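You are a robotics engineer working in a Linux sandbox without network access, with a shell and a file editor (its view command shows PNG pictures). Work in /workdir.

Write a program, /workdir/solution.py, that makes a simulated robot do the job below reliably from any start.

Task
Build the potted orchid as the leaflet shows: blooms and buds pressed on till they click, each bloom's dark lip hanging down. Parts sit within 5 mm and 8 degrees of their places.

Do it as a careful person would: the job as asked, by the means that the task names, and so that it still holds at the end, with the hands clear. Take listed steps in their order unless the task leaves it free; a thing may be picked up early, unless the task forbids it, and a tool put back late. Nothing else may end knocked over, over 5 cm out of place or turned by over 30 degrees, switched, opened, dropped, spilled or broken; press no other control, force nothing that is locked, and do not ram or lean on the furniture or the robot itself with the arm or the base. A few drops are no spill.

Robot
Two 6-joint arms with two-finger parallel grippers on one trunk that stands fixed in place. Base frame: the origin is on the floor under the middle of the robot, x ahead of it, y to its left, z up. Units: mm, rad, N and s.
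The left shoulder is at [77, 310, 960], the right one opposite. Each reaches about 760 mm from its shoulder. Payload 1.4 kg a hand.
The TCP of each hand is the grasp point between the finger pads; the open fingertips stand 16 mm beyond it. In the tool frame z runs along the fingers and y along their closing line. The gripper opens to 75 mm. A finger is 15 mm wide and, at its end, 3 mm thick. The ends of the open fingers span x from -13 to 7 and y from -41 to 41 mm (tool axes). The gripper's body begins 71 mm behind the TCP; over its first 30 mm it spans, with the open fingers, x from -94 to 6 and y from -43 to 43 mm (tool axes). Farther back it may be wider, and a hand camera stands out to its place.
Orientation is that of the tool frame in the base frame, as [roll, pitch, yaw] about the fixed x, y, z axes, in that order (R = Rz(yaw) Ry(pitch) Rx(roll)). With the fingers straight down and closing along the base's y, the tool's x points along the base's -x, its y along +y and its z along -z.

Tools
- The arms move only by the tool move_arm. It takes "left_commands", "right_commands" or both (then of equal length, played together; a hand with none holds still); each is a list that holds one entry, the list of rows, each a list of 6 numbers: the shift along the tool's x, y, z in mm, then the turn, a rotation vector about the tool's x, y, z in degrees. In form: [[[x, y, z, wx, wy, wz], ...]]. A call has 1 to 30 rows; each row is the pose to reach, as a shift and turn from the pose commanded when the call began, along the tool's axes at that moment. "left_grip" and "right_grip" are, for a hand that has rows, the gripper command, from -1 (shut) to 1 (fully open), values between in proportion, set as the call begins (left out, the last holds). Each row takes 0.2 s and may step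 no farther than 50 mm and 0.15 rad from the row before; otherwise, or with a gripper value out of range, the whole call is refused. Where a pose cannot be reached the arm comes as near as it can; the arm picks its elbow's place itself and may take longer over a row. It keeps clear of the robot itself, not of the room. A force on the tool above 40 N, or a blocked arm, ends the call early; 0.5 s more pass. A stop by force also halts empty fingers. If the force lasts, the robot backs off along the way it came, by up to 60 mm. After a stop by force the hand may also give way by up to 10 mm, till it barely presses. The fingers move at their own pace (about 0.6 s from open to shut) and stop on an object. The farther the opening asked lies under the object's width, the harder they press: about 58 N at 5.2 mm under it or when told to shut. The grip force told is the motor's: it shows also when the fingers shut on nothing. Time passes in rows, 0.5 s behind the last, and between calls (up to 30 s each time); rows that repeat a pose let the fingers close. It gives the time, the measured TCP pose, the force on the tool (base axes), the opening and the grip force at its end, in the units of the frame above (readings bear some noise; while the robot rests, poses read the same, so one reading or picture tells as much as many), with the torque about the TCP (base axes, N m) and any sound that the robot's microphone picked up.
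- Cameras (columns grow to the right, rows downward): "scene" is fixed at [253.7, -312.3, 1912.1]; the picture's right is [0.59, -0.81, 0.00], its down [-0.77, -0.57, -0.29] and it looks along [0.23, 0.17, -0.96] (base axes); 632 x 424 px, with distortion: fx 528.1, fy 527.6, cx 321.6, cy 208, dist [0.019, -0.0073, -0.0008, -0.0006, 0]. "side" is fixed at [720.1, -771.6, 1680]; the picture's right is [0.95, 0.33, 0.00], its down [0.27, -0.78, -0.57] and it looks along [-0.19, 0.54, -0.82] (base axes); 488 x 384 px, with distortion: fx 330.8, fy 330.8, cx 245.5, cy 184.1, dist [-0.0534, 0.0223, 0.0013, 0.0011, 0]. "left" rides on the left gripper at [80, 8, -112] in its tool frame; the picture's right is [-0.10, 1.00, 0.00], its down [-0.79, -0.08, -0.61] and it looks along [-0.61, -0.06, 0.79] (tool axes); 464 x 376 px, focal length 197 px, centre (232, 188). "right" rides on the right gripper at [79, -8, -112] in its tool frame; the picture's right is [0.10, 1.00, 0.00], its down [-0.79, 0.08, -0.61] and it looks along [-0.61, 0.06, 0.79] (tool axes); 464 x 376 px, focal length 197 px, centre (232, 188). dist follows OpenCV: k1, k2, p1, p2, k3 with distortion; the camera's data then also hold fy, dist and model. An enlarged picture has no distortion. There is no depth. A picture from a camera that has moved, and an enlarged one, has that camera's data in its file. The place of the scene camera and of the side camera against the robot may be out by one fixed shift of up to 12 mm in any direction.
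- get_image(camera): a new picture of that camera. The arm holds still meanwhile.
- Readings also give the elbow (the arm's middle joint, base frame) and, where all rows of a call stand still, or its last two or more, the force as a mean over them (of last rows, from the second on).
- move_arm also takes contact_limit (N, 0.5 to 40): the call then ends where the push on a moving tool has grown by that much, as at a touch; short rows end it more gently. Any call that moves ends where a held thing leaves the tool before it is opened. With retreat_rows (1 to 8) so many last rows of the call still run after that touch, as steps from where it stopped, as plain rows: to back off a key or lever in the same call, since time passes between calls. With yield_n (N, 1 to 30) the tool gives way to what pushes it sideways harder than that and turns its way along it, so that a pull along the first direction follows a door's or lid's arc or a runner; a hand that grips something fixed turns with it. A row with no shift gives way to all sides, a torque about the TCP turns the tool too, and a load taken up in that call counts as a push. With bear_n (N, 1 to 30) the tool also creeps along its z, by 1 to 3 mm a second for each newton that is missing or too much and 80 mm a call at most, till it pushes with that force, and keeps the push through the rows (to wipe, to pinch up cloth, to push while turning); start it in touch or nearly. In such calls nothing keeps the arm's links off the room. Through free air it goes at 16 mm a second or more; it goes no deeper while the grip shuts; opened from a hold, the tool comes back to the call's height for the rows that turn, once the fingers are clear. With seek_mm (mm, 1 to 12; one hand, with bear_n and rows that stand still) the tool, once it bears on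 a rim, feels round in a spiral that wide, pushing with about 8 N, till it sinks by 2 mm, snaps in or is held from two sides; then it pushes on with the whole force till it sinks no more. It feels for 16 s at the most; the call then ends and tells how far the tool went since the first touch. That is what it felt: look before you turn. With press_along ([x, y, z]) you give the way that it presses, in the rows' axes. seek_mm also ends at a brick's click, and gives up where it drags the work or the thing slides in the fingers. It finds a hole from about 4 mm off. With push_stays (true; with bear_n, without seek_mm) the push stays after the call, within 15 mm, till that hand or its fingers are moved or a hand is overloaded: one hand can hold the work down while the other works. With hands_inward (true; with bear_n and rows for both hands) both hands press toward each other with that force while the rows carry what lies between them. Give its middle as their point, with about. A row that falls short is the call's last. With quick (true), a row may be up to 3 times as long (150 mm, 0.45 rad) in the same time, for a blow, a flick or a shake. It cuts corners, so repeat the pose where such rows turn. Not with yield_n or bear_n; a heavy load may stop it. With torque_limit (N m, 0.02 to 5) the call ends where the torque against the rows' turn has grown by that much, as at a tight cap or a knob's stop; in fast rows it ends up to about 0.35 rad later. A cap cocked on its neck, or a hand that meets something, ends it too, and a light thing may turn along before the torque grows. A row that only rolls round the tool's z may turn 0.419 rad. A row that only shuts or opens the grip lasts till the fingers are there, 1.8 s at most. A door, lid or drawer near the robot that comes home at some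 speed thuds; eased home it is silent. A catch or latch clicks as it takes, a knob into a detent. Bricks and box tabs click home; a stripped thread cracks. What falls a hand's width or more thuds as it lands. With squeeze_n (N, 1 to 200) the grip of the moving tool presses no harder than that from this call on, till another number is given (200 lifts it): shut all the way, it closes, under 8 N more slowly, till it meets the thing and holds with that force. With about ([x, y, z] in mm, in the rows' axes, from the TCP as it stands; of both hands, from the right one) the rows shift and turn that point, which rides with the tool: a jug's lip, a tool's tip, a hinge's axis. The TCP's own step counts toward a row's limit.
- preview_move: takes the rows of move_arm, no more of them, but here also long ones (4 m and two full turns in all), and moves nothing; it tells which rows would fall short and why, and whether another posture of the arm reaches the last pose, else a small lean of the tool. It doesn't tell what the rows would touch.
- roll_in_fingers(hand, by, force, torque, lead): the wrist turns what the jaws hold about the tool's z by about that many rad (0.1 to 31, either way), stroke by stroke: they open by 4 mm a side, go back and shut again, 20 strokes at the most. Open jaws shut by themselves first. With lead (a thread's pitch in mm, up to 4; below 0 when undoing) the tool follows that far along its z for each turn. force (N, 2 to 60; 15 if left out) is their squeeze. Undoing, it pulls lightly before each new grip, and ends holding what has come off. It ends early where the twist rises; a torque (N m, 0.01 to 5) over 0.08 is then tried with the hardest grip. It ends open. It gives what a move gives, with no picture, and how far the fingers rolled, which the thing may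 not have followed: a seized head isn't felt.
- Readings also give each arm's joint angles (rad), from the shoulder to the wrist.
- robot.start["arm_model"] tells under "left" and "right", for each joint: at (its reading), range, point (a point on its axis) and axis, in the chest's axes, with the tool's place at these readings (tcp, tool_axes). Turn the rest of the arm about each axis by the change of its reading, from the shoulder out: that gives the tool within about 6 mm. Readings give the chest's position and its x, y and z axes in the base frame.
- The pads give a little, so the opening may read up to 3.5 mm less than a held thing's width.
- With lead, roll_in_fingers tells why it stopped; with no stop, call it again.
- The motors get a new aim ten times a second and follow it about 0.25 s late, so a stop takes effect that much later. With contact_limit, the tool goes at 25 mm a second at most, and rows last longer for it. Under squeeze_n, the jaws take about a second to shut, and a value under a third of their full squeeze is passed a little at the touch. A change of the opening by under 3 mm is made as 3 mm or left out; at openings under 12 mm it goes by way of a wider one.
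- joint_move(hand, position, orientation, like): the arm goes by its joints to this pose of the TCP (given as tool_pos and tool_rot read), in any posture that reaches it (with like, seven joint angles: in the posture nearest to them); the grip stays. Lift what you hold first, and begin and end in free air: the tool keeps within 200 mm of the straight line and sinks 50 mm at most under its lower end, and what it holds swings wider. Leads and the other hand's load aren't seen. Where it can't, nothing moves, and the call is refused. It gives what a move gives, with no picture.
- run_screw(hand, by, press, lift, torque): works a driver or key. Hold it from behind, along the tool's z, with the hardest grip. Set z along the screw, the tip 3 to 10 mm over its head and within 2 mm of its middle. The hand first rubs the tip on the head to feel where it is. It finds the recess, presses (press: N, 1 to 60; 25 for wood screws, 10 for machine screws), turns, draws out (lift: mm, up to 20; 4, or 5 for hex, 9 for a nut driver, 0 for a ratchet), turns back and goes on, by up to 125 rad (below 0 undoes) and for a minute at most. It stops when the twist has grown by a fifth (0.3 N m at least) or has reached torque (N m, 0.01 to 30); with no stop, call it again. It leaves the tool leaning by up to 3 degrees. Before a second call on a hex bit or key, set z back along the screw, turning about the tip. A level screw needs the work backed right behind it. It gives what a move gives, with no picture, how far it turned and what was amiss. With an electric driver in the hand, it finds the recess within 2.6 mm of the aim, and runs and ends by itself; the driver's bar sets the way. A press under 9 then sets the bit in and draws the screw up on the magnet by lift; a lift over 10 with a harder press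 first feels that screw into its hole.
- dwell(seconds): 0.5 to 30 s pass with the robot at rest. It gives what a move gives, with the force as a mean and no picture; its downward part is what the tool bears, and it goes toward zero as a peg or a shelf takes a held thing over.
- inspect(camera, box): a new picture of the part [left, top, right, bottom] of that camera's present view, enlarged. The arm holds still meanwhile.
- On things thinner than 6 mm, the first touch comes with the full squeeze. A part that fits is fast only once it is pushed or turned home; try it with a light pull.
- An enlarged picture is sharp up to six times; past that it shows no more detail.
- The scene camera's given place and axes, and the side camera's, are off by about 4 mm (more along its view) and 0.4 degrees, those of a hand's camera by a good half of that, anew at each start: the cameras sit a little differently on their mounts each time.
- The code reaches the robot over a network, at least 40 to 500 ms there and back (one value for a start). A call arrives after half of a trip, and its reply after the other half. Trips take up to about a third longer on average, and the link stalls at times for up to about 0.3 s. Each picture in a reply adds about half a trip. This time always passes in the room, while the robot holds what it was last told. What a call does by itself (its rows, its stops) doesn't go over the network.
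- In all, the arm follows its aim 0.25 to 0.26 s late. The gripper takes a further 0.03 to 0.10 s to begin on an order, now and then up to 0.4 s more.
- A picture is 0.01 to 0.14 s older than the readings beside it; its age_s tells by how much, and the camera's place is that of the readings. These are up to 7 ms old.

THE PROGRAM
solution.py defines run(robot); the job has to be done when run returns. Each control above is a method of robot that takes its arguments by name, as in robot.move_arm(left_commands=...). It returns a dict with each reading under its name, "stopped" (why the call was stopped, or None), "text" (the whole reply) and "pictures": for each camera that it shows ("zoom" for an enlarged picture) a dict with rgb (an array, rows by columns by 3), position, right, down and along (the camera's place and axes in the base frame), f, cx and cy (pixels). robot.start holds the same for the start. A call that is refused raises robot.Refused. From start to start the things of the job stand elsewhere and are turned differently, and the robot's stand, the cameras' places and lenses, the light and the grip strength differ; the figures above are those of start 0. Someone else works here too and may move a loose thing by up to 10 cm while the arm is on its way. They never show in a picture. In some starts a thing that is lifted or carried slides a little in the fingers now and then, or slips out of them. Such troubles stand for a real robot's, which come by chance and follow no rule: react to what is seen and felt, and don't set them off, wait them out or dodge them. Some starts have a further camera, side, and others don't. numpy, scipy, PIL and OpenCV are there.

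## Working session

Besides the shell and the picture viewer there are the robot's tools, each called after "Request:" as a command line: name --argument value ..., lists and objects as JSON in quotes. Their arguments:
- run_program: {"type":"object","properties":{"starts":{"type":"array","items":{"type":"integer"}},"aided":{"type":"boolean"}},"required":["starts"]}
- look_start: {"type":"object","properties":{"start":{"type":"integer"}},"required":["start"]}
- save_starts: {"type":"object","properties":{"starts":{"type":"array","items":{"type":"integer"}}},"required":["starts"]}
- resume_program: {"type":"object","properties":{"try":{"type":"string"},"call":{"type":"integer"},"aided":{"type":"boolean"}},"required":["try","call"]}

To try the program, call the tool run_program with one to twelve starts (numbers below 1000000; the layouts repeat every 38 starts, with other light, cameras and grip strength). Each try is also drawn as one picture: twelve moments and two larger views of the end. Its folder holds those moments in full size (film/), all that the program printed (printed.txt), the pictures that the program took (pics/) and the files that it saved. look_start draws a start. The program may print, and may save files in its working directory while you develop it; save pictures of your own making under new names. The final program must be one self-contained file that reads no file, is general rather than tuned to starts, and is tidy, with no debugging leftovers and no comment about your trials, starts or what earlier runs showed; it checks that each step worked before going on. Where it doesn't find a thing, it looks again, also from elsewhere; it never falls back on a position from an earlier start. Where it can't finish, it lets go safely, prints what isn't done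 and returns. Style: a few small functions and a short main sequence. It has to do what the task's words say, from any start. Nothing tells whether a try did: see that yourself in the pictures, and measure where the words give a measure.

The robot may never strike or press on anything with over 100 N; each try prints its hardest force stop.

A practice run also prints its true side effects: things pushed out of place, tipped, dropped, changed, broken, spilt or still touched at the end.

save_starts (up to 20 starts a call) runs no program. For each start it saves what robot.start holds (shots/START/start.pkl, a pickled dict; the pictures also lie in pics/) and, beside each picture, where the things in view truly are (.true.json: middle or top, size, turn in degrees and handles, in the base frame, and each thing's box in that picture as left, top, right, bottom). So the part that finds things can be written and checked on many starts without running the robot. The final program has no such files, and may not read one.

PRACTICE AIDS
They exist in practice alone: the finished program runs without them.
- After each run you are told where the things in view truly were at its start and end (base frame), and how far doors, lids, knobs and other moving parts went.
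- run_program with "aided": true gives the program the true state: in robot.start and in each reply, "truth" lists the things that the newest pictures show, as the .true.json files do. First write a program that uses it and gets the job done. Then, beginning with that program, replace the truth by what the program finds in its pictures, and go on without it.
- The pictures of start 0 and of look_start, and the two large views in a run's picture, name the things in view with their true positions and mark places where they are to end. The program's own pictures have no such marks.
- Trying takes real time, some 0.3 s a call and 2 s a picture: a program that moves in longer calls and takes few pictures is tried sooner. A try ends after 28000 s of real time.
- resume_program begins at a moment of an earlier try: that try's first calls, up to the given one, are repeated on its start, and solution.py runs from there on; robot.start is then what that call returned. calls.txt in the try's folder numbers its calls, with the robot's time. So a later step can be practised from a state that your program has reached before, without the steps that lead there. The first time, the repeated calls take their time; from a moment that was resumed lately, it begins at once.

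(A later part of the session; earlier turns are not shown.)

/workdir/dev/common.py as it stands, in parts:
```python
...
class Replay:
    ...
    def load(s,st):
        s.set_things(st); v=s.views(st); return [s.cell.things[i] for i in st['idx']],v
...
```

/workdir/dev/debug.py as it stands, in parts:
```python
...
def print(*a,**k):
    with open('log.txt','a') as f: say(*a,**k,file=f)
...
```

```bash
cd /workdir; cat dev/src/g_cell.py; cat dev/ed.py dev/lg.sh dev/hook.py
```

```text
# ---------------------------------------------------------------- the robot among the things

PARKS = np.array([(-0.6, -0.9, 2.3, 1.1, 1.57, 0), (0.25, -0.9, 2.3, 1.1, 1.57, 0)])
DOWNWARD = np.array([turn(Z, yaw) @ turn(Y, -tilt) @ turn(Y, 180) @ turn(Z, roll)
                     for yaw in range(-120, 121, 15) for tilt in range(4, 110, 12) for roll in range(-90, 91, 30)])


class Cell:
    """Both arms, the cameras and what is known about the things."""

    def __init__(self, robot):
        self.robot, self.arms = robot, [Arm(robot, side) for side in SIDES]
        self.lenses = {name: robot.start["pictures"][name] for name in ("scene", *SIDES)}
        self.whites = {name: grey_of(picture["rgb"]) for name, picture in self.lenses.items()}
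        self.scene, self.table, self.place, self.things, self.missed = camera_of(self.lenses["scene"]), None, None, [], []
        self.seated, self.done, self.fruitless, self.rng = {}, set(), [], np.random.default_rng(0)

    def all(self, kind):
        return [thing for thing in self.things if thing.kind == kind]

    def loose(self, kind):
        return [thing for thing in self.all(kind) if thing.loose]

    def one(self, kind):
        if not self.all(kind):
            raise Trouble(f"the {kind} isn't in sight")
        return self.all(kind)[0]

    @property
    def pot(self):
        return self.one("pot")

    @property
    def plant(self):
        return [self.pot, *self.seated.values()]

    def forget(self, thing):
        """Give up a thing that isn't where it was, with all that sits on it."""
        for part in [t for t in self.things if t.parent is thing]:
            self.forget(part)
        self.things.remove(thing)
        self.seated = {seat: part for seat, part in self.seated.items() if part is not thing}
        self.done &= set(self.seated)

    def other(self, arm):
        return self.arms[arm is self.arms[0]]

    def nearer(self, point):
        return self.arms[int(point[1] < 0)]

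    def space(self, without=(), more=(), **options):
        """The obstacles that no hand holds."""
        left_out = [arm.held for arm in self.arms] + list(without)
        return Space(self.table, [t for t in self.things if t not in left_out] + list(more), **options)

    def around(self, arm, margin=0.0):
        """The obstacles for an arm, among them the other arm."""
        other = self.other(arm)
        return self.space(balls=other.balls(other.q, load=other.load)[0], margin=margin)

    def go(self, arm, q, margin=0.0, yields=True):
        """Travel to joint angles, around whatever is in the way; the other arm makes room if it may."""
        other = self.other(arm)
        yields = yields and not other.held
        if yields and Space(self.table, [], other.balls(other.q)[0]).clearance(arm.balls(q, load=arm.load), 60, False)[0] < 60:
            self.park(other)
        for overhang in 15, 300:
            space = self.around(arm, margin)
            out, back = way_out(arm, space, arm.q), way_out(arm, space, q)[::-1]
            route = find_route(arm, space, out[-1], back[0], overhang)
            if route is not None:
                arm.trim = np.zeros(6)
                return arm.follow(np.r_[out[1:], paced(route), back[1:]])
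            if yields:
                self.park(other)
        raise Trouble(f"the {arm.side} arm has no free way")

    def park(self, arm, which=0):
        if travel(arm.q, PARKS[which]) > 80:
            self.go(arm, PARKS[which], yields=False)

    def photo(self, arm, point, radius, marks=()):
        """An enlarged view of a point's surroundings from an arm's camera, whose place is set right by marks: (model, pose) pairs."""
        lens, c = self.lenses[arm.side], apply(inv(arm.eye), point)
        size = np.array(lens["rgb"].shape[1::-1])
        half = size / 2 * np.clip(2 * radius * lens["f"] / max(c[2], 1) / size[1], 1 / 6, 1)
        centre = np.clip(c[:2] / max(c[2], 1) * lens["f"] + [lens["cx"], lens["cy"]], half, size - half)
        picture = self.robot.inspect(camera=arm.side, box=np.round(np.r_[centre - half, centre + half]).astype(int).tolist())["pictures"]["zoom"]
        arm.read = arm.nominal.inverse(camera_of(picture) @ inv(arm.given_mount))[0][0]
        view, other = View(picture, self.whites[arm.side], arm.eye), self.other(arm)
        view.focus = point
        view.cover_balls(arm.balls(arm.q)[0] + [0, 0, 0, 0.7])
        view.hide(PALM, arm.T)
        if marks:
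            view.camera = view.camera @ shift(*-sighted_shift(view, marks, 15))
        view.cover_balls(other.balls(other.q)[0] + [0, 0, 0, 1 if marks else 3])
        return view

    def shapes(self, thing):
        """The models and poses of a thing and of all that sits on it."""
        return [(thing.model, thing.T)] + [shape for part in self.things if part.parent is thing for shape in self.shapes(part)]

    def masked(self, view, thing):
        """A view with what other things hide of a thing left out."""
        view = view.copy()
        if thing.kind == "pot":
            walls = apply(thing.T, MODELS["walls"].skin(2))
            view.cover(walls[(walls - thing.middle)[:, :2] @ unit((view.camera[:3, 3] - thing.middle)[:2]) > 25], 2)
        for other in self.things:
            near = np.linalg.norm(np.cross(other.middle - thing.middle, unit(thing.middle - view.camera[:3, 3])))
            if other is not thing and other.kind not in ("leaflet", "pad", "board") and near < thing.model.radius + other.model.radius + 10:
                view.cover(other.skin, other.model.spacing)
        return view

    def estimates(self, things, views, poses=None):
        """First guesses of the poses of things; how far off each may be depends on what holds it."""
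        found = []
        for thing, T in zip(things, poses or [thing.T for thing in things]):
            base, middle = found[0] if found and thing.parent is things[0] else None, thing.model.middle
            if base:
                prior = leeway(thing.local, (0.8, 0.8, 3), (3, 3, 6))
            elif thing.kind == "pot":
                T = upright(T, 7)
                prior = leeway(T, (3, 3, 2), (0.1, 0.1, 2), SOIL * Z)
            elif isinstance(thing.parent, Arm):
                prior = leeway(thing.local, (3, 2, 3), (3, 6, 3), apply(inv(thing.local), 9 * Z))
            elif thing.kind in STEMS and thing.parent:
                prior = leeway(T, 2.5, (1, 1, 4), STEMS[thing.kind][0])
            else:
                prior = leeway(T, 6, 7, middle)
            found.append(Estimate(thing.model, T, prior, [self.masked(view, thing) for view in views], base))
        return found

    def survey(self):
        """Look over the table with the scene camera, and add what isn't known yet, but not where close looks have twice found nothing."""
        height, width = self.lenses["scene"]["rgb"].shape[:2]
        boxes = [[round(k) for k in (i * width / 3, j * height / 3, (i + 1) * width / 3, (j + 1) * height / 3)] for j in range(3) for i in range(3)]
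        view = View(mosaic([self.robot.inspect(camera="scene", box=b)["pictures"]["zoom"] for b in boxes]), self.whites["scene"], self.scene)
        for arm in self.arms:
            view.cover_balls(arm.balls(arm.q)[0] + [0, 0, 0, 8])
        if self.table is None:
            self.table, self.things = find_table(view), [find_leaflet(view)]
        for one, other in itertools.combinations(self.missed, 2):
            if np.linalg.norm(one.middle - other.middle) < 15:
                view.hide(one.model, one.T, 3 * view.scale(one.middle))
        find_things(view, self.things, self.table)
        for pot in self.all("pot"):
            if pot.T[0, 0] < 0:
                pot.T = pot.T @ turn(Z, 180)

    def viewpoints(self, arm, point, ahead, space, room=ROOM):
        """Joint angles from which an arm has a point at that place in its tool frame, and the lines of sight."""
        poses = shift(*point) @ DOWNWARD @ shift(*-np.asarray(ahead, float))
        qs, margin = arm.kin.inverse(poses)
        poses, qs = poses[margin > 0.1], qs[margin > 0.1]
        eyes = (poses @ arm.mount)[:, :3, 3]
        free = (space.room(arm, poses, arm.width, arm.load, room) >= room) & past_robot(eyes, point)
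        return qs[free], unit(point - eyes[free])


def solve_calibration(cell, sightings, fingers, seen):
    """The arms' errors and the pot's pose that best explain the pictures of the pot and of the fingers."""
    own_spread = np.r_[np.full(6, 0.04), 0.002, np.full(3, 1.6), np.full(3, 0.005), np.full(3, 12.0), np.full(3, 0.02)]
    spread = np.r_[own_spread, own_spread, 10, 10, 4, 0.003, 0.003, 0.01, 1, 1, 0.3, 0.001, 0.001, 0.005]

    def adopt(p):
        for arm, own in zip(cell.arms, p[:38].reshape(2, 19)):
            arm.offsets, arm.backlash, arm.mount = own[:6], own[6], arm.given_mount @ untwist(own[7:13])
            arm.kin.range = arm.nominal.range + np.c_[own[:6].clip(0, None), own[:6].clip(None, 0)]
            foot = arm.kin.points[0]
            arm.kin.base = untwist(p[38:44]) @ shift(*foot) @ untwist(own[13:]) @ shift(*-foot)
        cell.pot.T = seen @ untwist(p[44:])

    def misses(p):
        adopt(p * spread)
        terms = [p]
        for arm in cell.arms:
            qs = [read + arm.offsets + arm.backlash * way * np.eye(6)[0] for read, way, _, _ in sightings[arm.side]]
            for T, (_, _, M, root) in zip(arm.kin.chain(qs)[0] if qs else (), sightings[arm.side]):
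                terms.append(root @ twist(inv(T @ arm.mount @ M) @ cell.pot.T))
            terms += [root @ twist(inv(arm.mount @ M)) for M, root in fingers[arm.side]]
        return np.concatenate(terms)

    adopt(least_squares(misses, np.zeros(len(spread)), loss="soft_l1", f_scale=3, max_nfev=20).x * spread)


def in_camera(estimate):
    """An estimate's pose in its one camera's frame, and the root of its information matrix."""
    return inv(estimate.views[0].camera) @ estimate.T, np.linalg.cholesky(inv(estimate.covariance)).T


def sight_pot(cell, arm, doubt):
    view, pot = cell.photo(arm, apply(cell.pot.T, SOIL * Z), 65 + doubt), cell.pot
    view.doubt = np.array([0.5, 0.5, 0.5, 0.0015, 0.0015, 0.0015])
    view = cell.masked(view, pot)
    T = slide(view, pot.model, pot.T, doubt, np.arange(-3, 4) * doubt / 30)
    found, = fit([Estimate(pot.model, T, leeway(T, 25, 6, SOIL * Z), [view])], (20, 14, 10, 6, 4, 3, 3))
    return [(arm.read, arm.way, *in_camera(found))] if found.share > 0.6 else []


def sight_fingers(cell, arm):
    """Pictures of an arm's own fingertips against a bare part of the table."""
    spots = box(cell.table[0, 0] + np.arange(100, 500, 40), np.linspace(cell.table[0, 1] + 70, cell.table[1, 1] - 70, 26), [TABLE])
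    taken = cKDTree(np.concatenate([t.model.skin(12) @ t.T[:3, :3].T + t.T[:3, 3] for t in cell.things])[:, :2]).query(spots[:, :2])[0]
    for spot in spots[np.argsort(0.1 * np.linalg.norm(spots - arm.kin.points[0], axis=1) - np.minimum(taken, 120))]:
        qs, _ = cell.viewpoints(arm, spot, -arm.mount[:3, 3] * 1.2, cell.around(arm), 40)
        if len(qs):
            cell.go(arm, qs[travel(qs, arm.q).argmin()])
            break
    found = []
    for width in (60, 25):
        arm.grip(width)
        view = cell.photo(arm, apply(arm.T, -5 * Z), 0.45 * width + 15)
        view.rgb, view.doubt = view.rgb / np.percentile(view.rgb, 90, axis=(0, 1)).astype(np.float32), view.doubt / 4
        view.depth[:] = FAR
        estimate, = fit([Estimate(gripper_model(arm.width), arm.T, leeway(arm.T, 4, 1), [view])], (24, 16, 10, 6, 4, 3))
        found += [in_camera(estimate)] if estimate.share > 0.6 else []
    return found


def calibrate(cell):
    """Find how far the arms and cameras are off their readings, by looking at the pot from many postures."""
    sightings, fingers, seen = {side: [] for side in SIDES}, {side: [] for side in SIDES}, cell.pot.T
    for arm in cell.arms:
        visited = [PARKS[0]]
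        for i in range(14):
            known = len(sightings[arm.side])
            margin, ahead = (45, 240) if known < 3 else (15, (110, 200)[i % 2])
            qs, sights = cell.viewpoints(arm, apply(cell.pot.T, SOIL * Z), (15, 0, ahead), cell.around(arm, margin))
            qs = qs[sights[:, 2] < -0.55]
            if known < 8 and len(qs):
                novelty = np.linalg.norm((qs[:, None] - visited) * [3, 1.5, 1.5, 1.5, 1.5, 0.7], axis=2).min(1)
                visited.append(qs[novelty.argmax() if known else np.abs(qs[:, 3:] - [0, 1.57, 0]).sum(1).argmin()])
                with contextlib.suppress(Trouble):
                    cell.go(arm, visited[-1], margin)
                    sightings[arm.side] += sight_pot(cell, arm, 70 if known < 2 else 40 if known < 4 else 12)
                    solve_calibration(cell, sightings, fingers, seen)
        if len(sightings[arm.side]) < 6:
            raise Trouble(f"the {arm.side} camera doesn't find the pot")
        fingers[arm.side] = sight_fingers(cell, arm)
        solve_calibration(cell, sightings, fingers, seen)
        cell.park(arm)
    error = (cell.pot.T - seen)[:2, 3]
    cell.scene, cell.table = shift(*error) @ cell.scene, cell.table + error
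    for thing in cell.things:
        if thing is not cell.pot:
            thing.T = shift(*error) @ thing.T
"""sub(file, old, new): exact unique replacement in dev/src"""
import glob
def sub(f,old,new):
    p=glob.glob('/workdir/dev/src/%s_*.py'%f)[0] if len(f)==1 else f
    s=open(p).read(); assert s.count(old)==1,(p,s.count(old),old[:60]); open(p,'w').write(s.replace(old,new))
def redef(f,name,new):
    """replace a top-level def/class, or a method (name with 4 leading blanks)"""
    import re
    p=glob.glob('/workdir/dev/src/%s_*.py'%f)[0]; s=open(p).read(); ind=name[:len(name)-len(name.lstrip())]
    m=re.search(r'^%s(def|class) %s\b.*?(?=^\n*%s|\Z)'%(ind,name.strip(),r'\n(?=\S)' if not ind else r'\n(?= {0,4}\S)'),s,re.S|re.M); assert m,name
    if new: s=s[:m.start()]+new.strip('\n')+'\n'+s[m.end():]
    else: s=s[:m.start()]+s[m.end():].lstrip('\n')
    open(p,'w').write(s)
#!/bin/bash
# compact log: dev/lg.sh RUN_DIR [from-regex]
awk -v pat="${2:-.}" '$0~pat{f=1} f' /workdir/runs/$1/log.txt | sed 's/^ *//' | awk '
/offset/{printf "(%s %s %s) ", $3,$4,$5; next}
/ approach (left|right)/{printf "A "; next}
/wiggle/{f=$4; gsub(/[(),]|np.float64/,"",f); printf "W%s ", (f+0>0?f+0:""); next}
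/ enter /{printf "E "; next}
/locate True/{next}
/check_hold|release|watch|-> True|-> T\[|-> S\[|choose_pot|find_stop| grasp |check_seat|-> \[[0-9-]/{next}
/ shut /{printf "shut%s=%s ",$4,$7; next}
/ take /{sub(/tcp in thing/,""); printf "%s ",$0; next}
/CHECKPOINT/{printf "\n# %s call %s t %s real %s", $2,$4,$6,$12; next}
/build_step #|Traceback|  File|^File|\^\^|~~/{next}
/TXT/{printf "<%s %s %s %s> ",$3,$4,$5,$6; next}
/examine|put_in/{printf "%s %s %s ",$1,$2,$3; next}
{printf "\n%s ", substr($0,1,140)}'; echo


DEPTH=[0]
def brief(a):
    if isinstance(a,Arm): return a.side
    if isinstance(a,Thing): return '%s@%s'%(a.kind,a.middle.round().astype(int))
    if isinstance(a,Seat): return '#%d %s'%(SEATS.index(a),a.kind)
    if isinstance(a,(list,tuple)) and len(a)<4: return '['+','.join(filter(None,map(brief,a)))+']'
    if isinstance(a,(str,int,bool,np.integer,np.bool_)): return str(a)
    if isinstance(a,float): return '%.1f'%a
    if isinstance(a,np.ndarray) and a.shape==(4,4): return 'T%s'%a[:3,3].round()
    if isinstance(a,Station): return 'S%s'%a.poses[0,:3,3].round()
    return ''
def note(*a): print(' '*DEPTH[0]+'[%d|%d]'%(R[0].n,R[0].last['t']),*a)
def traced(name,result=False):
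    f=globals()[name]
    @functools.wraps(f)
    def g(*a,**k):
        note(name,*filter(None,map(brief,a))); DEPTH[0]+=1; c=time.process_time()
        try:
            r=f(*a,**k)
            if result: note('->',brief(r),'cpu %.1f'%(time.process_time()-c))
            return r
        except Trouble as e:
            if not getattr(e,'told',0): note('TROUBLE',e); e.told=1
            raise
        finally: DEPTH[0]-=1
    globals()[name]=g
for _n in 'find_stray calibrate place_pot clear_away build_step review free_hands search sweep examine grasp check_hold lay_down move_aside drag_pot put_in regrip release hand_over ease_off rake lift'.split(): traced(_n)
for _n in 'choose_pot_place find_stopover find_meeting find_spare_place pinch check_seat watch comes_along'.split(): traced(_n,True)
_refine=refine; LAST=[]
def refine(estimates):
    LAST.append(_refine(estimates)); return LAST[-1]
_locate=locate
def locate(cell,things,views):
    before=[t.T for t in things]; name='f%04d'%R[0].n; st=record(cell,things,views); LAST.clear()
    ok=_locate(cell,things,views); same=[e for e in LAST if len(e)==len(things)]
    last=same[-1] if len(things)>1 else next((e for e in same[::-1] if np.allclose(e[0].T,things[0].T)),same[0])
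    save_fit(last,name); st['ok']=ok; st['after']=[t.T for t in things]
    note('locate',ok,*['%s %.2f %s'%(t.kind,e.share,rel(b,t.T).round(1)) for t,e,b in zip(things,last,before)])
    return ok
_offset=Seat.offset
def _off(s,thing,base):
    r=_offset(s,thing,base); note('   offset %.1f %.1f %.1fdeg'%r,rel(base.T@s.T,thing.T).round(1)); return r
Seat.offset=_off
_grip=Arm.grip
def _g(s,width,force=200):
    _grip(s,width,force)
    if not width: note('shut',s.side,force,'N width',s.width)
Arm.grip=_g
def _moved(name):
    f=getattr(Arm,name)
    def g(s,T,*a,**k):
        r=f(s,T,*a,**k); note(name,s.side,a[2:3] if name=='wiggle' else '','miss',(s.T[:3,3]-T[:3,3]).round(1),'%.1fdeg'%gap(s.T,T)[1],'F',R[0].last[s.side+'_contact_force']); return r
    setattr(Arm,name,g)
for _n in 'approach wiggle enter'.split(): _moved(_n)
_take=Arm.take
def _t(s,thing):
    _take(s,thing); note('take',s.side,thing.kind,'tcp in thing',inv(thing.local)[:3,3].round(1),'z',inv(thing.local)[:3,2],'y',inv(thing.local)[:3,1],'tilt %.0f'%angle(s.T[:3,2],-Z))
Arm.take=_t
_attempt=attempt
def attempt(cell,step,*details,**k):
    CELL[0]=cell; checkpoint(cell,'c_'+step.__name__+''.join('%02d'%SEATS.index(d) for d in details)+'b'*os.path.exists('c_review.pkl'))
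    return _attempt(cell,step,*details,**k)
CELL=[None]
def guarded(f,*a):
    try: f(*a)
    except Exception: print(traceback.format_exc()); say(traceback.format_exc()[-600:])
    say('done',len(CELL[0].done),'troubles',LIMIT['seen'],'calls',R[0].n,'t',R[0].last['t'],'pics',R[0].pics,'cpu',round(time.process_time()),'real',round(time.time()-T00))
_run=run
def run(robot): guarded(_run,Counted(robot))
LIMIT=dict(troubles=14,real=11000,seen=0)
_recover=free_hands
def free_hands(cell):
    LIMIT['seen']+=1
    if LIMIT['seen']>LIMIT['troubles']: checkpoint(cell,'c_end'); raise RuntimeError('too many troubles')
    _recover(cell)
_attempt2=attempt
def attempt(cell,step,*details,**k):
    if time.time()-T00>LIMIT['real']: checkpoint(cell,'c_end'); raise RuntimeError('time')
    return _attempt2(cell,step,*details,**k)
TRACE=[]
_send=Arm.send
def _s(s,poses,**k):
    try: _send(s,poses,**k)
    finally: TRACE.append((R[0].n,s.side,s.nominal.inverse(np.array(poses))[0].astype(np.float32),s.read,s.width,R[0].last[s.side+'_contact_force']))
Arm.send=_s
_guarded=guarded
def guarded(f,*a):
    _guarded(f,*a); pickle.dump(TRACE,open('trace.pkl','wb')); pickle.dump(STATES,open('states.pkl','wb'))
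```

```bash
cd /workdir; export OMP_NUM_THREADS=1 OPENBLAS_NUM_THREADS=1; grep -n "def settle" -A12 dev/src/d_find.py; grep -n "RESTS\|LAID" dev/src/b_models.py dev/src/d_find.py | head; cat dev/f32.py; python dev/f32.py 045 | cut -c1-220 | head -60
```

```text
70:def settle(kind, T, things):
71-    """The pose lowered or raised until the thing rests on what is under it."""
72-    points = apply(T, MODELS[kind].vertices)
73-    if kind == "pot" or kind in FIXTURES:
74-        return shift(z=TABLE - T[2, 3]) @ T
75-    if "leaf" in kind and T[2, 2] > 0.975 and T[0, 0] > 0.9 and ground(things, T[None, :3, 3])[0] > TABLE + 14:
76-        return shift(z=TABLE + 3 - T[2, 3]) @ T
77-    if "leaf" in kind:
78-        points = points[points[:, 2] < points[:, 2].min() + 4]
79-        return shift(z=ground(things, points).min() - points[:, 2].min()) @ T
80-    if "spike" in kind:
81-        return shift(z=ground(things, points).max() - points[:, 2].min()) @ T
82-    return shift(z=ground(things, T[None, :3, 3])[0] - points[:, 2].min()) @ T
dev/src/d_find.py:9:RESTS = {  # the ways in which a thing can lie: which of its own directions is up
dev/src/d_find.py:15:LAID = {"long leaf": leaning(18)[0], "short leaf": leaning(27)[0], **{kind: RESTS[kind][0] for kind in ("bloom", "bud", *STEMS)}}
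dev/src/d_find.py:42:        return self.kind in RESTS and self.parent is None
dev/src/d_find.py:113:        for up in ups or RESTS.get(kind, [Z]):
dev/src/d_find.py:115:            for yaw in range(0, 360 if kind in RESTS else 180, step):
dev/src/d_find.py:148:            tilt = 5 if kind in RESTS and kind not in STEMS else 0.1
import re,glob,sys,numpy as np,collections
rows=[]
for f in sorted(sum((glob.glob(f'/workdir/runs/{p}_start*/log.txt') for p in sys.argv[1:]),[])):
    z=None;kind=None;last=None;pend=None;seq=[]
    def flush():
        if seq: print(f.split('/')[-2],kind,'tilt %d'%tilt,' '.join(seq))
        seq.clear()
    for l in open(f):
        m=re.search(r'take (\w+) (.*) tcp in thing \[(.*?)\] z \[(.*?)\]',l)
        if m:
            flush(); kind=m[2]; z=np.array(m[4].split(),float); last=None
            tilt=np.degrees(np.arccos(np.clip(-z[1 if 'spike' in kind else 2],-1,1)))
        if not kind or kind in('bloom','bud'): continue
        m=re.search(r'wiggle \w+ \((?:np.float64\()?([\d.]+)',l)
        if m: pend=float(m[1])
        m=re.search(r'offset ([\d.]+) (-?[\d.]+) ([\d.]+)deg',l)
        if m:
            a=float(m[2]); depth=35 if 'spike' in kind else 22
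            if pend is not None and last is not None and depth-last>0.5:
                if not seq: seq.append('%.0f'%last)
                seq.append('%s%d>%.0f'%('D' if depth-last>5.5 else 'w',pend,a)); rows.append(('spike' in kind,depth-last>5.5,tilt,pend,last-a,last))
            last=a;pend=None
    flush()
045_start24 long leaf tilt 35 7 D2>1
045_start24 long leaf tilt 18 18 w4>4 D2>0
045_start24 short leaf tilt 48 16 w2>5 D2>4 D2>4 D5>4 D8>4
045_start24 short leaf tilt 11 20 w4>6 D2>1
045_start24 tall spike tilt 80 30 w4>8 D2>2
045_start24 short spike tilt 72 32 w4>22 D2>13 D2>1
045_start58 long leaf tilt 65 20 w4>15 D2>15 D5>16 D8>18 w8>13 D2>19 w12>9 D2>20 w12>6 D2>12 D5>11 D2>12 D5>12 D8>13 D11>12 D2>14 D5>14 D8>13 D2>13 D5>14 D8>13 D11>14 D12>13 D2>14 D5>15 D8>13 D2>15 D5>17
045_start58 long leaf tilt 65 20 w4>8 D2>6 D2>7 D5>6 D2>6 D5>5 D8>5
045_start58 long leaf tilt 24 17 w4>0
045_start58 short leaf tilt 35 19 w4>5 D2>1
045_start58 short leaf tilt 11 17 w4>1
045_start58 tall spike tilt 79 33 w4>11 D2>1
045_start59 long leaf tilt 60 15 D2>6 D2>3 D2>9 D2>-3
045_start59 long leaf tilt 24 13 D2>-0
045_start59 short leaf tilt 71 19 w4>8 D2>0
045_start59 short leaf tilt 11 19 w4>2 D2>0
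045_start59 tall spike tilt 32 34 w4>11 D2>1
045_start59 short spike tilt 54 30 w4>10 D2>7 D2>2
045_start61 long leaf tilt 71 21 w4>11 D2>1
045_start61 long leaf tilt 8 17 w4>3 D2>0
045_start61 short leaf tilt 47 17 w4>6 D2>2 D2>1
045_start61 short leaf tilt 0 21 w4>22
045_start61 tall spike tilt 79 32 w4>17
045_start61 tall spike tilt 72 30 w4>17 D2>-0
045_start61 short spike tilt 70 31 w4>13 D2>1
```

```bash
cd /workdir; for r in 045_start24 045_start58 045_start59 045_start61; do echo == $r; grep -n "TROUBLE\|TXT" runs/$r/log.txt | grep -v snap | cut -c1-150; done
```

```text
== 045_start24
37:  [106|301] TROUBLE the pot isn't where it was
== 045_start58
85:    [139|423] TROUBLE a place is beyond the right arm's reach
113:  [199|580] TROUBLE the fingertips missed the pot's slots
282:  [440|1102] TROUBLE the long leaf doesn't go in
357:  [529] TXT stopped in row 9 (right hand): the held thing left the tool; the commanded pose is now the measured one
358:  [530|1306] TROUBLE the right arm fell short: stopped in row 9 (right hand): the held thing left the tool; the commanded pose is now the measured
362:  [532|1314] TROUBLE a long leaf isn't in the hand
806:   [1083|2651] TROUBLE the fingers missed a bud
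844:   [1129|2774] TROUBLE the hands can't pass a bud on
850:  [1130|2774] TROUBLE there is no room to lay down a bud
851: [1130|2774] TROUBLE a hand finds no way to lay down what it holds
857:  [1131|2774] TROUBLE there is no room to lay down a bud
858: [1131|2774] TROUBLE a hand finds no way to lay down what it holds
864:  [1132|2774] TROUBLE there is no room to lay down a bud
865: [1132|2774] TROUBLE a hand finds no way to lay down what it holds
871:  [1133|2774] TROUBLE there is no room to lay down a bud
872: [1133|2774] TROUBLE a hand finds no way to lay down what it holds
878:  [1134|2774] TROUBLE there is no room to lay down a bud
879: [1134|2774] TROUBLE a hand finds no way to lay down what it holds
885:  [1135|2774] TROUBLE there is no room to lay down a bud
886: [1135|2774] TROUBLE a hand finds no way to lay down what it holds
893:  [1136|2774] TROUBLE there is no room to lay down a bud
894: [1136|2774] TROUBLE a hand finds no way to lay down what it holds
900:  [1137|2774] TROUBLE there is no room to lay down a bud
901: [1137|2774] TROUBLE a hand finds no way to lay down what it holds
907:  [1138|2774] TROUBLE there is no room to lay down a bud
908: [1138|2774] TROUBLE a hand finds no way to lay down what it holds
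== 045_start59
82:    [136|356] TROUBLE a place is beyond the right arm's reach
245:  [376|967] TROUBLE the fingertips missed the pot's slots
800:   [1056|2390] TROUBLE no hand gets to pinch the bud
881:   [1153|2615] TROUBLE the fingers missed a bloom
== 045_start61
171:   [238|657] TROUBLE the hands can't pass a short leaf on
197:   [267|726] TROUBLE the hands can't pass a short leaf on
366:  [456|1133] TROUBLE a place is beyond the left arm's reach
518:   [641|1589] TROUBLE no hand gets to pinch the bloom
522:   [642|1593] TROUBLE no hand gets to pinch the bloom
524:   [642|1593] TROUBLE no hand gets to pinch the bloom
526:   [642|1593] TROUBLE no hand gets to pinch the bloom
555:    [672|1674] TROUBLE no hand gets to pinch the bloom
```

```bash
cd /workdir; sed -n 170,282p runs/045_start58/log.txt | grep -v "locate True" | cut -c1-170 | head -75
```

```text
 [295|817] put_in right #0 long leaf
  [295|817] watch left 0.6 False
   [296|824] -> True cpu 0.4
  [298|824]    offset 6.3 40.0 21.9deg [-6.  -2.  40.   0.1 21.9 -0.4]
  [301|833] approach right  miss [ 0.5 -0.9  0.1] 0.3deg F [-5.5, -1.7, 5.3]
  [303|833]    offset 0.4 28.4 1.8deg [-0.1 -0.3 28.4  1.8 -0.1 -0.1]
  [304|839] wiggle right (0,) miss [2.5 0.7 3.7] 1.4deg F [-3.3, -2.3, 5.2]
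  [306|839]    offset 4.3 22.0 1.5deg [ 1.9 -3.8 22.  -1.1 -0.2 -1. ]
  [310|845]    offset 1.7 32.5 0.9deg [ 1.4 -1.  32.5 -0.7  0.  -0.4]
  [311|849] approach right  miss [ 0.2 -0.4  0.9] 0.2deg F [-5.1, -2.4, 4.3]
  [313|849]    offset 0.9 28.7 0.7deg [ 0.7 -0.6 28.7 -0.2 -0.7  0.1]
  [314|855] wiggle right (0,) miss [2.6 1.7 3. ] 1.2deg F [-2.4, -2.1, 5.1]
  [316|855]    offset 2.9 21.7 1.8deg [ 1.8 -2.3 21.7 -1.6  0.7 -0.2]
  [320|860]    offset 1.7 32.5 2.1deg [ 1.7 -0.3 32.5 -1.9  0.8 -0.4]
  [322|867] approach right  miss [-0.1 -0.5 -0.4] 0.3deg F [-4.9, -1.8, 5.4]
  [324|867]    offset 0.9 27.1 1.2deg [-0.9 -0.1 27.1 -0.1  0.   1.2]
  [325|873] wiggle right (0,) miss [1.4 1.1 1. ] 0.7deg F [1.9, -0.3, 2.8]
  [327|873]    offset 0.9 19.5 1.4deg [ 0.1 -0.9 19.5 -1.  -0.3 -1. ]
  [329|881] wiggle right (4.0,) miss [1.1 1.4 0.2] 0.8deg F [1.3, -0.3, 0.5]
  [331|881]    offset 2.0 15.0 1.6deg [ 1.1 -1.7 15.   0.6 -0.4 -1.5]
  [333|889] wiggle right (2.0,) miss [ 0.7  0.1 14.2] 2.5deg F [-1.7, -1.9, 0.3]
  [335|889]    offset 1.9 15.4 2.4deg [ 1.  -1.6 15.4  2.2 -0.8  0.4]
  [337|897] wiggle right (5.0,) miss [ 0.4 -0.8 14.2] 2.1deg F [-1.7, -0.7, 0.1]
  [339|897]    offset 1.5 16.2 2.0deg [ 0.9 -1.2 16.2  1.8 -0.3  0.8]
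  [341|905] wiggle right (8.0,) miss [ 0.2 -1.  15.3] 1.7deg F [0.7, -2.0, 0.3]
  [343|905]    offset 1.1 17.9 2.4deg [ 0.5 -1.  17.9  1.3 -1.9  0.7]
  [345|913] wiggle right (8.0,) miss [0.6 2.2 0.2] 0.5deg F [-1.4, -0.1, -0.2]
  [347|913]    offset 1.1 13.1 2.2deg [ 0.7 -0.9 13.1 -1.6  1.3 -0.9]
  [349|921] wiggle right (2.0,) miss [ 1.4 -2.9 19.5] 2.2deg F [0.6, -1.9, -0.3]
  [351|921]    offset 1.2 18.7 5.3deg [ 0.9 -0.8 18.7  3.3 -4.   1.2]
  [353|929] wiggle right (12.0,) miss [-0.8  2.7 -6.1] 0.2deg F [-0.5, 0.4, -1.5]
  [355|929]    offset 0.6 9.1 4.2deg [ 0.1 -0.6  9.1 -2.4  3.4 -0. ]
  [357|937] wiggle right (2.0,) miss [ 1.9 -3.5 22.3] 1.4deg F [-2.8, -3.8, -0.8]
  [359|937]    offset 0.9 20.1 6.0deg [ 0.5 -0.8 20.1  2.5 -5.4  0.8]
  [361|945] wiggle right (12,) miss [ -2.5   2.3 -10.2] 1.0deg F [2.3, 0.6, -1.5]
  [363|945]    offset 2.8 6.3 3.9deg [ 0.2  2.8  6.3 -3.3  1.4  1.5]
  [365|953] wiggle right (2.0,) miss [ 1.6 -0.8 14.4] 2.1deg F [-0.2, -1.1, 0.4]
  [367|953]    offset 1.6 12.4 2.0deg [ 0.7  1.5 12.4  1.1 -1.  -1.3]
  [369|961] wiggle right (5.0,) miss [ 1.2 -0.1 13. ] 3.0deg F [-1.1, 0.1, -1.2]
  [371|961]    offset 2.1 11.1 3.5deg [ 1.4  1.6 11.1  3.5 -0.4 -0.1]
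  [373|968] wiggle right (2.0,) miss [ 0.6 -0.6 15.2] 3.0deg F [-1.1, -0.7, 0.1]
  [375|968]    offset 1.9 12.2 3.2deg [ 1.4  1.3 12.2  3.  -0.7 -0.8]
  [377|976] wiggle right (5.0,) miss [ 1.4 -0.5 13.4] 3.9deg F [3.2, 0.1, -2.9]
  [379|976]    offset 1.9 11.7 3.6deg [ 1.3  1.4 11.7  3.6 -0.1 -0.4]
  [381|984] wiggle right (8.0,) miss [ 0.8 -1.9 14.9] 3.0deg F [3.1, 0.5, -2.0]
  [383|984]    offset 1.3 13.3 2.7deg [ 0.9  1.  13.3  2.4 -1.  -0.7]
  [385|993] wiggle right (11.0,) miss [ 2.1  0.4 13.2] 4.0deg F [-1.8, -1.3, 0.4]
  [387|993]    offset 1.5 12.1 4.5deg [ 1.5  0.3 12.1  4.5 -0.9  0.2]
  [389|1001] wiggle right (2.0,) miss [ 0.8 -1.5 14.5] 3.3deg F [-1.5, -1.0, -1.1]
  [391|1001]    offset 1.2 13.6 2.8deg [ 1.   0.7 13.6  2.7 -0.6 -0.3]
  [393|1009] wiggle right (5.0,) miss [ 1.3 -0.7 14.1] 2.9deg F [1.4, 0.0, -2.6]
  [395|1009]    offset 1.2 13.6 3.2deg [ 1.2  0.3 13.6  2.9 -1.1 -0.5]
  [397|1017] wiggle right (8.0,) miss [ 1.2 -0.3 13.3] 3.5deg F [-0.5, -0.6, -0.5]
  [399|1017]    offset 1.5 12.9 3.1deg [ 1.5 -0.3 12.9  2.9 -0.9 -0.3]
  [401|1025] wiggle right (2.0,) miss [ 1.1 -0.6 13.6] 3.1deg F [2.1, 0.3, -1.6]
  [403|1025]    offset 1.1 12.9 3.0deg [ 1.1  0.1 12.9  2.9 -0.7  0.2]
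  [405|1033] wiggle right (5.0,) miss [ 1.2 -1.1 14.3] 2.4deg F [1.0, -0.2, -0.9]
  [407|1033]    offset 1.2 13.7 2.5deg [ 1.2 -0.4 13.7  2.4 -0.8  0. ]
  [409|1041] wiggle right (8.0,) miss [ 1.4 -0.4 13.8] 2.9deg F [-0.7, 0.0, -1.2]
  [411|1041]    offset 1.4 13.4 3.0deg [ 1.3 -0.5 13.4  2.8 -0.8  0.1]
  [413|1049] wiggle right (11.0,) miss [ 0.9 -0.4 14.2] 2.3deg F [0.4, -1.3, -0.9]
  [415|1049]    offset 1.5 14.0 2.4deg [ 1.  -1.1 14.   2.3 -0.6 -0.4]
  [417|1057] wiggle right (12,) miss [ 1.5 -0.7 13.9] 3.8deg F [1.8, -0.7, -1.5]
  [419|1057]    offset 1.4 13.3 3.7deg [ 1.1 -0.8 13.3  3.6 -0.9  0.3]
  [421|1065] wiggle right (2.0,) miss [ 1.5 -0.8 14.2] 3.1deg F [0.0, -0.2, -1.6]
  [423|1065]    offset 1.0 14.4 2.6deg [ 0.8 -0.6 14.4  2.4 -0.5  0.9]
  [425|1073] wiggle right (5.0,) miss [ 0.3 -0.9 14.6] 2.0deg F [-3.4, -1.4, 0.7]
  [427|1073]    offset 1.0 15.4 2.0deg [ 0.7 -0.8 15.4  1.5 -1.2 -0.6]
  [429|1081] wiggle right (8.0,) miss [ 2.1 -0.1 12.5] 3.6deg F [-0.3, -0.6, 0.2]
  [431|1081]    offset 1.2 13.1 4.3deg [ 1.2  0.1 13.1  4.2 -0.2  1.1]
  [433|1089] wiggle right (2.0,) miss [ 0.7 -1.2 15.6] 2.5deg F [2.3, -0.2, -1.7]
  [435|1089]    offset 1.1 15.3 1.9deg [ 0.9 -0.6 15.3  1.9 -0.   0. ]
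  [437|1097] wiggle right (5.0,) miss [ 1.5 -1.1 15.3] 2.8deg F [-3.1, -1.5, 0.4]
  [439|1097]    offset 0.9 16.9 3.3deg [ 0.5 -0.7 16.9  2.5 -2.1  0.3]
  [440|1102] TROUBLE the long leaf doesn't go in
```

```bash
cd /workdir; export OMP_NUM_THREADS=1 OPENBLAS_NUM_THREADS=1; cat dev/common.py | head -60; ls runs/045_start58 | grep -v "^f0\|^f1" | head -40; python - <<'E'
import pickle,numpy as np
np.set_printoptions(precision=3,suppress=True,linewidth=200)
T=pickle.load(open('/workdir/runs/045_start58/trace.pkl','rb'))
for n,side,aims,read,w,F in T:
    if 343<=n<=366:
        print(n,side,len(aims),'aim0',aims[0],'aimN',aims[-1],'read',read,F)
E
```

```text
import glob,pickle,json,sys,time
for f in sorted(glob.glob('/workdir/dev/src/*.py')): exec(compile(open(f).read(),f,'exec'))
exec(open('/workdir/dev/debug.py').read()); print=say
from PIL import Image
np.set_printoptions(precision=2,suppress=True,linewidth=200)
def loadpic(path):
    p=json.load(open(path[:-4]+'.json')); p['rgb']=np.array(Image.open(path).convert('RGB')); return p
def draw(view,model,T,img=None,col=(255,255,0),up=1):
    if img is None: img=np.clip(view.rgb*170,0,255).astype(np.uint8).copy(); img=cv2.resize(img,None,fx=up,fy=up,interpolation=cv2.INTER_CUBIC)
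    a,n,c=outline(view,model,T,3)
    if len(a):
      for p in view.project(apply(T,a)):
        x,y=np.round((p+.5)*up-.5).astype(int)
        if 0<=x<img.shape[1] and 0<=y<img.shape[0]: img[y,x]=col
    return img
def sheet(imgs,out,cols=4,scale=1):
    if scale!=1: imgs=[cv2.resize(i,None,fx=scale,fy=scale,interpolation=cv2.INTER_AREA) for i in imgs]
    h=max(i.shape[0] for i in imgs);w=max(i.shape[1] for i in imgs); rows=(len(imgs)+cols-1)//cols
    M=np.zeros((h*rows,w*cols,3),np.uint8)
    for k,i in enumerate(imgs): M[(k//cols)*h:(k//cols)*h+i.shape[0],(k%cols)*w:(k%cols)*w+i.shape[1]]=i
    Image.fromarray(M).save(out)
def label(img,t):
    cv2.putText(img,str(t),(3,14),cv2.FONT_HERSHEY_SIMPLEX,0.5,(255,255,0),1); return img
def greywhite(rgb):
    x=rgb.reshape(-1,3).astype(float); s=x.sum(1); k=(s>np.percentile(s,50))&((x.max(1)-x.min(1))<0.25*x.max(1))
    return np.median(x[k],0) if k.sum()>50 else np.full(3,130.)
def bundle(make,params,obs,sig,rounds=(6,4,3,3),spreads=None,verbose=True):
    """obs: list of dict(views=[...],T=pose,spread=info,prior=pose). Refines shape params and the poses."""
    params=np.array(params,float); p0=params.copy(); n=len(params)
    for reach in rounds:
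        cache={}
        def shape(arg):
            if arg not in cache:
                mk=make if arg is None else lambda p:make(p,arg)
                m=mk(params); cache[arg]=m,np.stack([(mk(params+np.eye(n)[k]*1e-3).vertices-m.vertices)/1e-3 for k in range(n)],-1)
            return cache[arg]
        H=np.diag(np.asarray(sig,float)**-2.0*np.ones(n)); g=H@(p0-params); R=[]
        for o in obs:
            m,dV=shape(o.get('arg'))
            o['T'],o['share'],_=fit(m,o['T'],o['views'],o['spread'],(reach,reach),o.get('prior'))
            T=o['T']; A=np.zeros((6+n,6+n)); A[:6,:6]=o['spread']; bb=np.zeros(6+n)
            if o.get('prior') is not None: bb[:6]=o['spread']@twist(inv(T)@o['prior'])
            for view in o['views']:
                a,b,t,normal,colour=outline(view,m,T,3.0)
                if len(a)<8: continue
                local=m.vertices[a]+(m.vertices[b]-m.vertices[a])*t[:,None]
                miss,clear=find_edges(view,view.project(apply(T,local)),normal,colour,reach)
                M=inv(view.camera)@T; c=apply(M,local)
                slope=(np.c_[normal,-np.sum(normal*c[:,:2],1)/c[:,2]]*(view.f/c[:,2:]))@M[:3,:3]
                d=dV[a]+(dV[b]-dV[a])*t[:,None,None]
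                Jm=np.c_[slope,np.cross(local,slope),np.einsum('nc,nck->nk',slope,d)]
                w=(clear>0.3)/(1+(miss/max(reach/2.5,1))**2)**2*0.25
                A+=Jm.T@(Jm*w[:,None]); bb+=Jm.T@(miss*w); R.append(np.abs(miss[clear>0.3]))
            S=A[6:,:6]@np.linalg.inv(A[:6,:6]); H+=A[6:,6:]-S@A[:6,6:]; g+=bb[6:]-S@bb[:6]
        params+=np.linalg.solve(H,g)
        if verbose: print('reach',reach,'median miss px',np.median(np.concatenate(R)).round(3),'share',np.mean([o['share'] for o in obs]).round(3))
    return params,np.sqrt(np.diag(np.linalg.inv(H)))
def run_pics(run):
    """call number -> path of the zoom picture"""
    calls=[int(l.split()[0]) for l in open(f'/workdir/runs/{run}/calls.txt') if l.split()[-1]=='inspect']
c_build_step00.pkl
c_build_step01.pkl
c_build_step02.pkl
c_build_step03.pkl
c_build_step04.pkl
c_build_step05.pkl
c_build_step06.pkl
c_build_step07.pkl
c_build_step08.pkl
c_build_step09.pkl
c_build_step10.pkl
c_build_step11.pkl
c_build_step12.pkl
c_calibrate.pkl
c_clear_away.pkl
c_end.pkl
c_place_pot.pkl
c_prepare.pkl
calls.txt
film.png
log.txt
printed.txt
solution.py
states.pkl
trace.pkl
344 right 20 aim0 [ 0.176  0.946  1.97  -1.337  0.324  0.084] aimN [ 0.186  0.956  2.021 -1.175  0.337 -0.009] read [ 0.181  0.941  1.99  -1.275  0.336 -0.009] [2.8, 0.3, 4.2]
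345 right 2 aim0 [ 0.182  0.937  1.983 -1.268  0.334 -0.01 ] aimN [ 0.182  0.937  1.983 -1.268  0.334 -0.01 ] read [ 0.181  0.942  1.989 -1.285  0.34  -0.002] [-1.4, -0.1, -0.2]
348 right 20 aim0 [ 0.176  0.962  1.97  -1.286  0.348  0.001] aimN [ 0.166  1.058  1.93  -1.367  0.331  0.095] read [ 0.161  0.996  1.939 -1.41   0.297  0.168] [-9.7, -3.9, 16.7]
349 right 2 aim0 [ 0.163  0.992  1.931 -1.403  0.295  0.167] aimN [ 0.163  0.992  1.931 -1.403  0.295  0.167] read [ 0.161  0.995  1.937 -1.419  0.295  0.178] [0.6, -1.9, -0.3]
352 right 20 aim0 [ 0.169  0.966  1.943 -1.385  0.309  0.156] aimN [ 0.189  0.943  2.041 -1.034  0.328 -0.082] read [ 0.186  0.917  2.001 -1.182  0.345 -0.086] [5.7, 1.3, 3.0]
353 right 2 aim0 [ 0.188  0.913  1.993 -1.174  0.344 -0.087] aimN [ 0.188  0.913  1.993 -1.174  0.344 -0.087] read [ 0.185  0.919  1.997 -1.195  0.346 -0.077] [-0.5, 0.4, -1.5]
356 right 20 aim0 [ 0.182  0.938  1.981 -1.193  0.358 -0.076] aimN [ 0.166  1.073  1.936 -1.412  0.35   0.129] read [ 0.16   0.995  1.951 -1.431  0.308  0.164] [-11.0, -5.2, 17.3]
357 right 2 aim0 [ 0.162  0.991  1.944 -1.424  0.307  0.164] aimN [ 0.162  0.991  1.944 -1.424  0.307  0.164] read [ 0.159  0.996  1.949 -1.447  0.305  0.178] [-2.8, -3.8, -0.8]
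360 right 20 aim0 [ 0.168  0.966  1.956 -1.405  0.321  0.153] aimN [ 0.191  0.918  2.047 -0.964  0.336 -0.125] read [ 0.187  0.896  2.007 -1.104  0.358 -0.133] [6.3, 2.9, 3.5]
361 right 2 aim0 [ 0.189  0.892  1.999 -1.096  0.357 -0.134] aimN [ 0.189  0.892  1.999 -1.096  0.357 -0.134] read [ 0.188  0.897  2.008 -1.118  0.361 -0.126] [2.3, 0.6, -1.5]
364 right 20 aim0 [ 0.189  0.917  1.987 -1.115  0.371 -0.123] aimN [ 0.187  0.988  1.982 -1.207  0.398  0.001] read [ 0.178  0.933  1.989 -1.231  0.353  0.002] [-8.5, -5.2, 13.6]
365 right 2 aim0 [ 0.18   0.928  1.982 -1.223  0.352  0.002] aimN [ 0.18   0.928  1.982 -1.223  0.352  0.002] read [ 0.177  0.932  1.987 -1.235  0.346  0.007] [-0.2, -1.1, 0.4]
```

```bash
cd /workdir; export OMP_NUM_THREADS=1 OPENBLAS_NUM_THREADS=1; sed -n 60,120p dev/common.py; grep -n "class Kinematics" -A62 dev/src/a_geom.py; cat dev/states.py
```

```text
    calls=[int(l.split()[0]) for l in open(f'/workdir/runs/{run}/calls.txt') if l.split()[-1]=='inspect']
    files=sorted(glob.glob(f'/workdir/runs/{run}/pics/*_zoom.png'),key=lambda f:int(f.split('/')[-1].split('_')[0]))
    return dict(zip(calls,files))
class Replay:
    """the recorded locate calls of one step"""
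    def __init__(s,run,k):
        s.run=run; s.cell=restore(f'/workdir/runs/{run}/c_build_step{max(k,0):02d}.pkl'); s.pics=run_pics(run)
        p=f'/workdir/runs/{run}/states{k:02d}.pkl'
        s.states=pickle.load(open(p,'rb')) if os.path.exists(p) else [x for x in pickle.load(open(f'/workdir/runs/{run}/states.pkl','rb')) if k<0 or x['seat']==k]
        s.cell.robot=s; s.cell.missed=[]
        for a in s.cell.arms: a.__dict__.update({k:v for k,v in dict(drift=np.eye(4)).items() if k not in a.__dict__})
    def inspect(s,camera,box): return dict(pictures=dict(zoom=loadpic(s.pics[s.call])))
    def set_things(s,st):
        c=s.cell; c.things=[Thing(k,T.copy()) for k,T,_,_ in st['things']]
        for a in c.arms: a.held=None
        for t,(k,T,up,cl) in zip(c.things,st['things']):
            t.clicked=cl
            if isinstance(up,str): t.parent=c.arms[SIDES.index(up)]; t.parent.held=t
            elif up is not None: t.parent=c.things[up]
        c.seated={SEATS[a]:c.things[b] for a,b in st['seated'].items()}
    def set_arms(s,qs):
        for a,(read,way,width) in zip(s.cell.arms,qs): a.read,a.way,a.width=read,way,width
    def views(s,st):
        out=[]
        for call,side,doubt,qs in st['views']:
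            s.set_arms(qs); s.call=call; arm=s.cell.arms[SIDES.index(side)]
            v=s.cell.photo(arm,arm.T[:3,3],50); v.doubt=doubt.copy(); out.append(v)
        s.set_arms(st['arms']); return out
    def load(s,st):
        s.set_things(st); v=s.views(st); return [s.cell.things[i] for i in st['idx']],v
def ov(estimates,h=300,txt=''):
    ims=[overlay(estimates,j) for j in range(len(estimates[0].views))]
    im=np.concatenate([cv2.resize(i,(i.shape[1]*h//i.shape[0],h),interpolation=cv2.INTER_AREA) for i in ims],1)
    cv2.putText(im,txt,(3,h-6),0,0.5,(255,255,255),1); return im
86:class Kinematics:
87-    """One arm: a turntable, three parallel joints and a wrist whose last two axes meet."""
88-
89-    JOINTS = [0, 1, 3, 4, 5, 6]
90-
91-    def __init__(self, start, side):
92-        model, chest = start["arm_model"][side], np.array(start["chest position"])
93-        self.at = np.array(model["at"])[self.JOINTS]
94-        self.range = np.array(model["range"])[self.JOINTS]
95-        self.points = np.array(model["point"])[self.JOINTS] + chest
96-        self.axes = unit(np.array(model["axis"])[self.JOINTS])
97-        tool_axes = Rotation.from_matrix(np.array(model["tool_axes"]).T).as_matrix()
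98-        self.tool = pose(tool_axes, np.array(model["tcp"]) + chest)
99-        p, a = self.points, self.axes
100-        wrist = p[4] + a[4] * ((p[5] - p[4]) @ a[4])
101-        self.wrist_in_tool = apply(inv(self.tool), wrist)
102-        ahead = np.cross(a[1], Z)
103-        plane = [complex((v - p[0]) @ ahead, v[2]) for v in (p[1], p[2], p[3], wrist)]
104-        self.shoulder, self.links = plane[0], np.diff(plane)
105-        self.base, self.offset = np.eye(4), np.zeros(6)
106-        self.offset = self.at - self._angles(self.tool[None])[0][0]
107-
108-    def chain(self, q):
109-        """For joint angles (n, 6): the tool poses, and each joint's point and axis."""
110-        q = np.atleast_2d(q)
111-        T = np.tile(self.base, (len(q), 1, 1))
112-        points, axes = [], []
113-        for i in range(6):
114-            points.append(T[:, :3, :3] @ self.points[i] + T[:, :3, 3])
115-            axes.append(T[:, :3, :3] @ self.axes[i])
116-            step = np.tile(np.eye(4), (len(q), 1, 1))
117-            step[:, :3, :3] = Rotation.from_rotvec(np.outer(q[:, i] - self.at[i], self.axes[i])).as_matrix()
118-            step[:, :3, 3] = self.points[i] - step[:, :3, :3] @ self.points[i]
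119-            T = T @ step
120-        return T @ self.tool, np.stack(points, 1), np.stack(axes, 1)
121-
122-    def forward(self, q):
123-        return self.chain(q)[0][0]
124-
125-    def _angles(self, T):
126-        w = T[:, :3, :3] @ self.wrist_in_tool + T[:, :3, 3]
127-        flat = (w[:, 0] - self.points[0, 0]) + 1j * (w[:, 1] - self.points[0, 1])
128-        heading = np.angle(flat)
129-        ahead = np.c_[np.cos(heading), np.sin(heading), 0 * heading]
130-        left = np.cross(Z, ahead)
131-        z = T[:, :3, 2]
132-        pitch = np.arctan2(z[:, 2], np.sum(z * ahead, 1))
133-        lean = np.arcsin(np.clip(np.sum(z * left, 1), -1, 1))
134-        up = Z * np.cos(pitch)[:, None] - ahead * np.sin(pitch)[:, None]
135-        roll = np.arctan2(np.sum(T[:, :3, 1] * up, 1), -np.sum(T[:, :3, 0] * up, 1))
136-        l1, l2, l3 = np.abs(self.links)
137-        d = np.abs(flat) + 1j * w[:, 2] - l3 * np.exp(1j * pitch) - self.shoulder
138-        cosine = (np.abs(d) ** 2 - l1 ** 2 - l2 ** 2) / (2 * l1 * l2)
139-        bend = np.arccos(np.clip(cosine, -1, 1))
140-        upper = np.angle(d) + np.arctan2(l2 * np.sin(bend), l1 + l2 * np.cos(bend))
141-        a, hand = self.axes, self.tool[:3, 2]
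142-        q = np.c_[heading * np.sign(a[0, 2]), -upper, bend, wrap(upper - bend - pitch),
143-                  lean * np.sign(np.cross(a[4], hand) @ a[3]), roll * np.sign(a[5] @ hand)]
144-        return q + self.offset, np.where(np.abs(cosine) < 1, bend - 0.15, -0.15 - (np.abs(cosine) - 1))
145-
146-    def inverse(self, T):
147-        """For tool poses (n, 4, 4): joint angles, and the margin (rad) to the nearest joint stop or to full stretch."""
148-        q, stretch = self._angles(inv(self.base) @ np.asarray(T).reshape(-1, 4, 4))

# ---- record the inputs of every locate for offline tests
import sys
STATES=[]
_photo=Cell.photo
def _ph(s,arm,point,radius,marks=()):
    v=_photo(s,arm,point,radius,marks); v.call=R[0].n; v.side=arm and arm.side; v.qs=[(a.read.copy(),a.way.copy(),a.width) for a in s.arms]; return v
Cell.photo=_ph
def record(cell,things,views):
    up=lambda t: t.parent.side if isinstance(t.parent,Arm) else cell.things.index(t.parent) if t.parent in cell.things else None
    f=sys._getframe(); names=[]; seat=None
    while f:
        names.append(f.f_code.co_name); seat=seat or (f.f_locals.get('seat') if isinstance(f.f_locals.get('seat'),Seat) else None); f=f.f_back
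    STATES.append(dict(n=R[0].n,things=[(t.kind,t.local.copy(),up(t),t.clicked) for t in cell.things],idx=[cell.things.index(t) for t in things],
        views=[(v.call,v.side,v.doubt.copy(),v.qs) for v in views],arms=[(a.read.copy(),a.way.copy(),a.width) for a in cell.arms],seat=seat and SEATS.index(seat),
        seated={SEATS.index(s):cell.things.index(t) for s,t in cell.seated.items()},stack=[n for n in names if n not in('g','locate','record','look','guarded','attempt','run')]))
    return STATES[-1]
```

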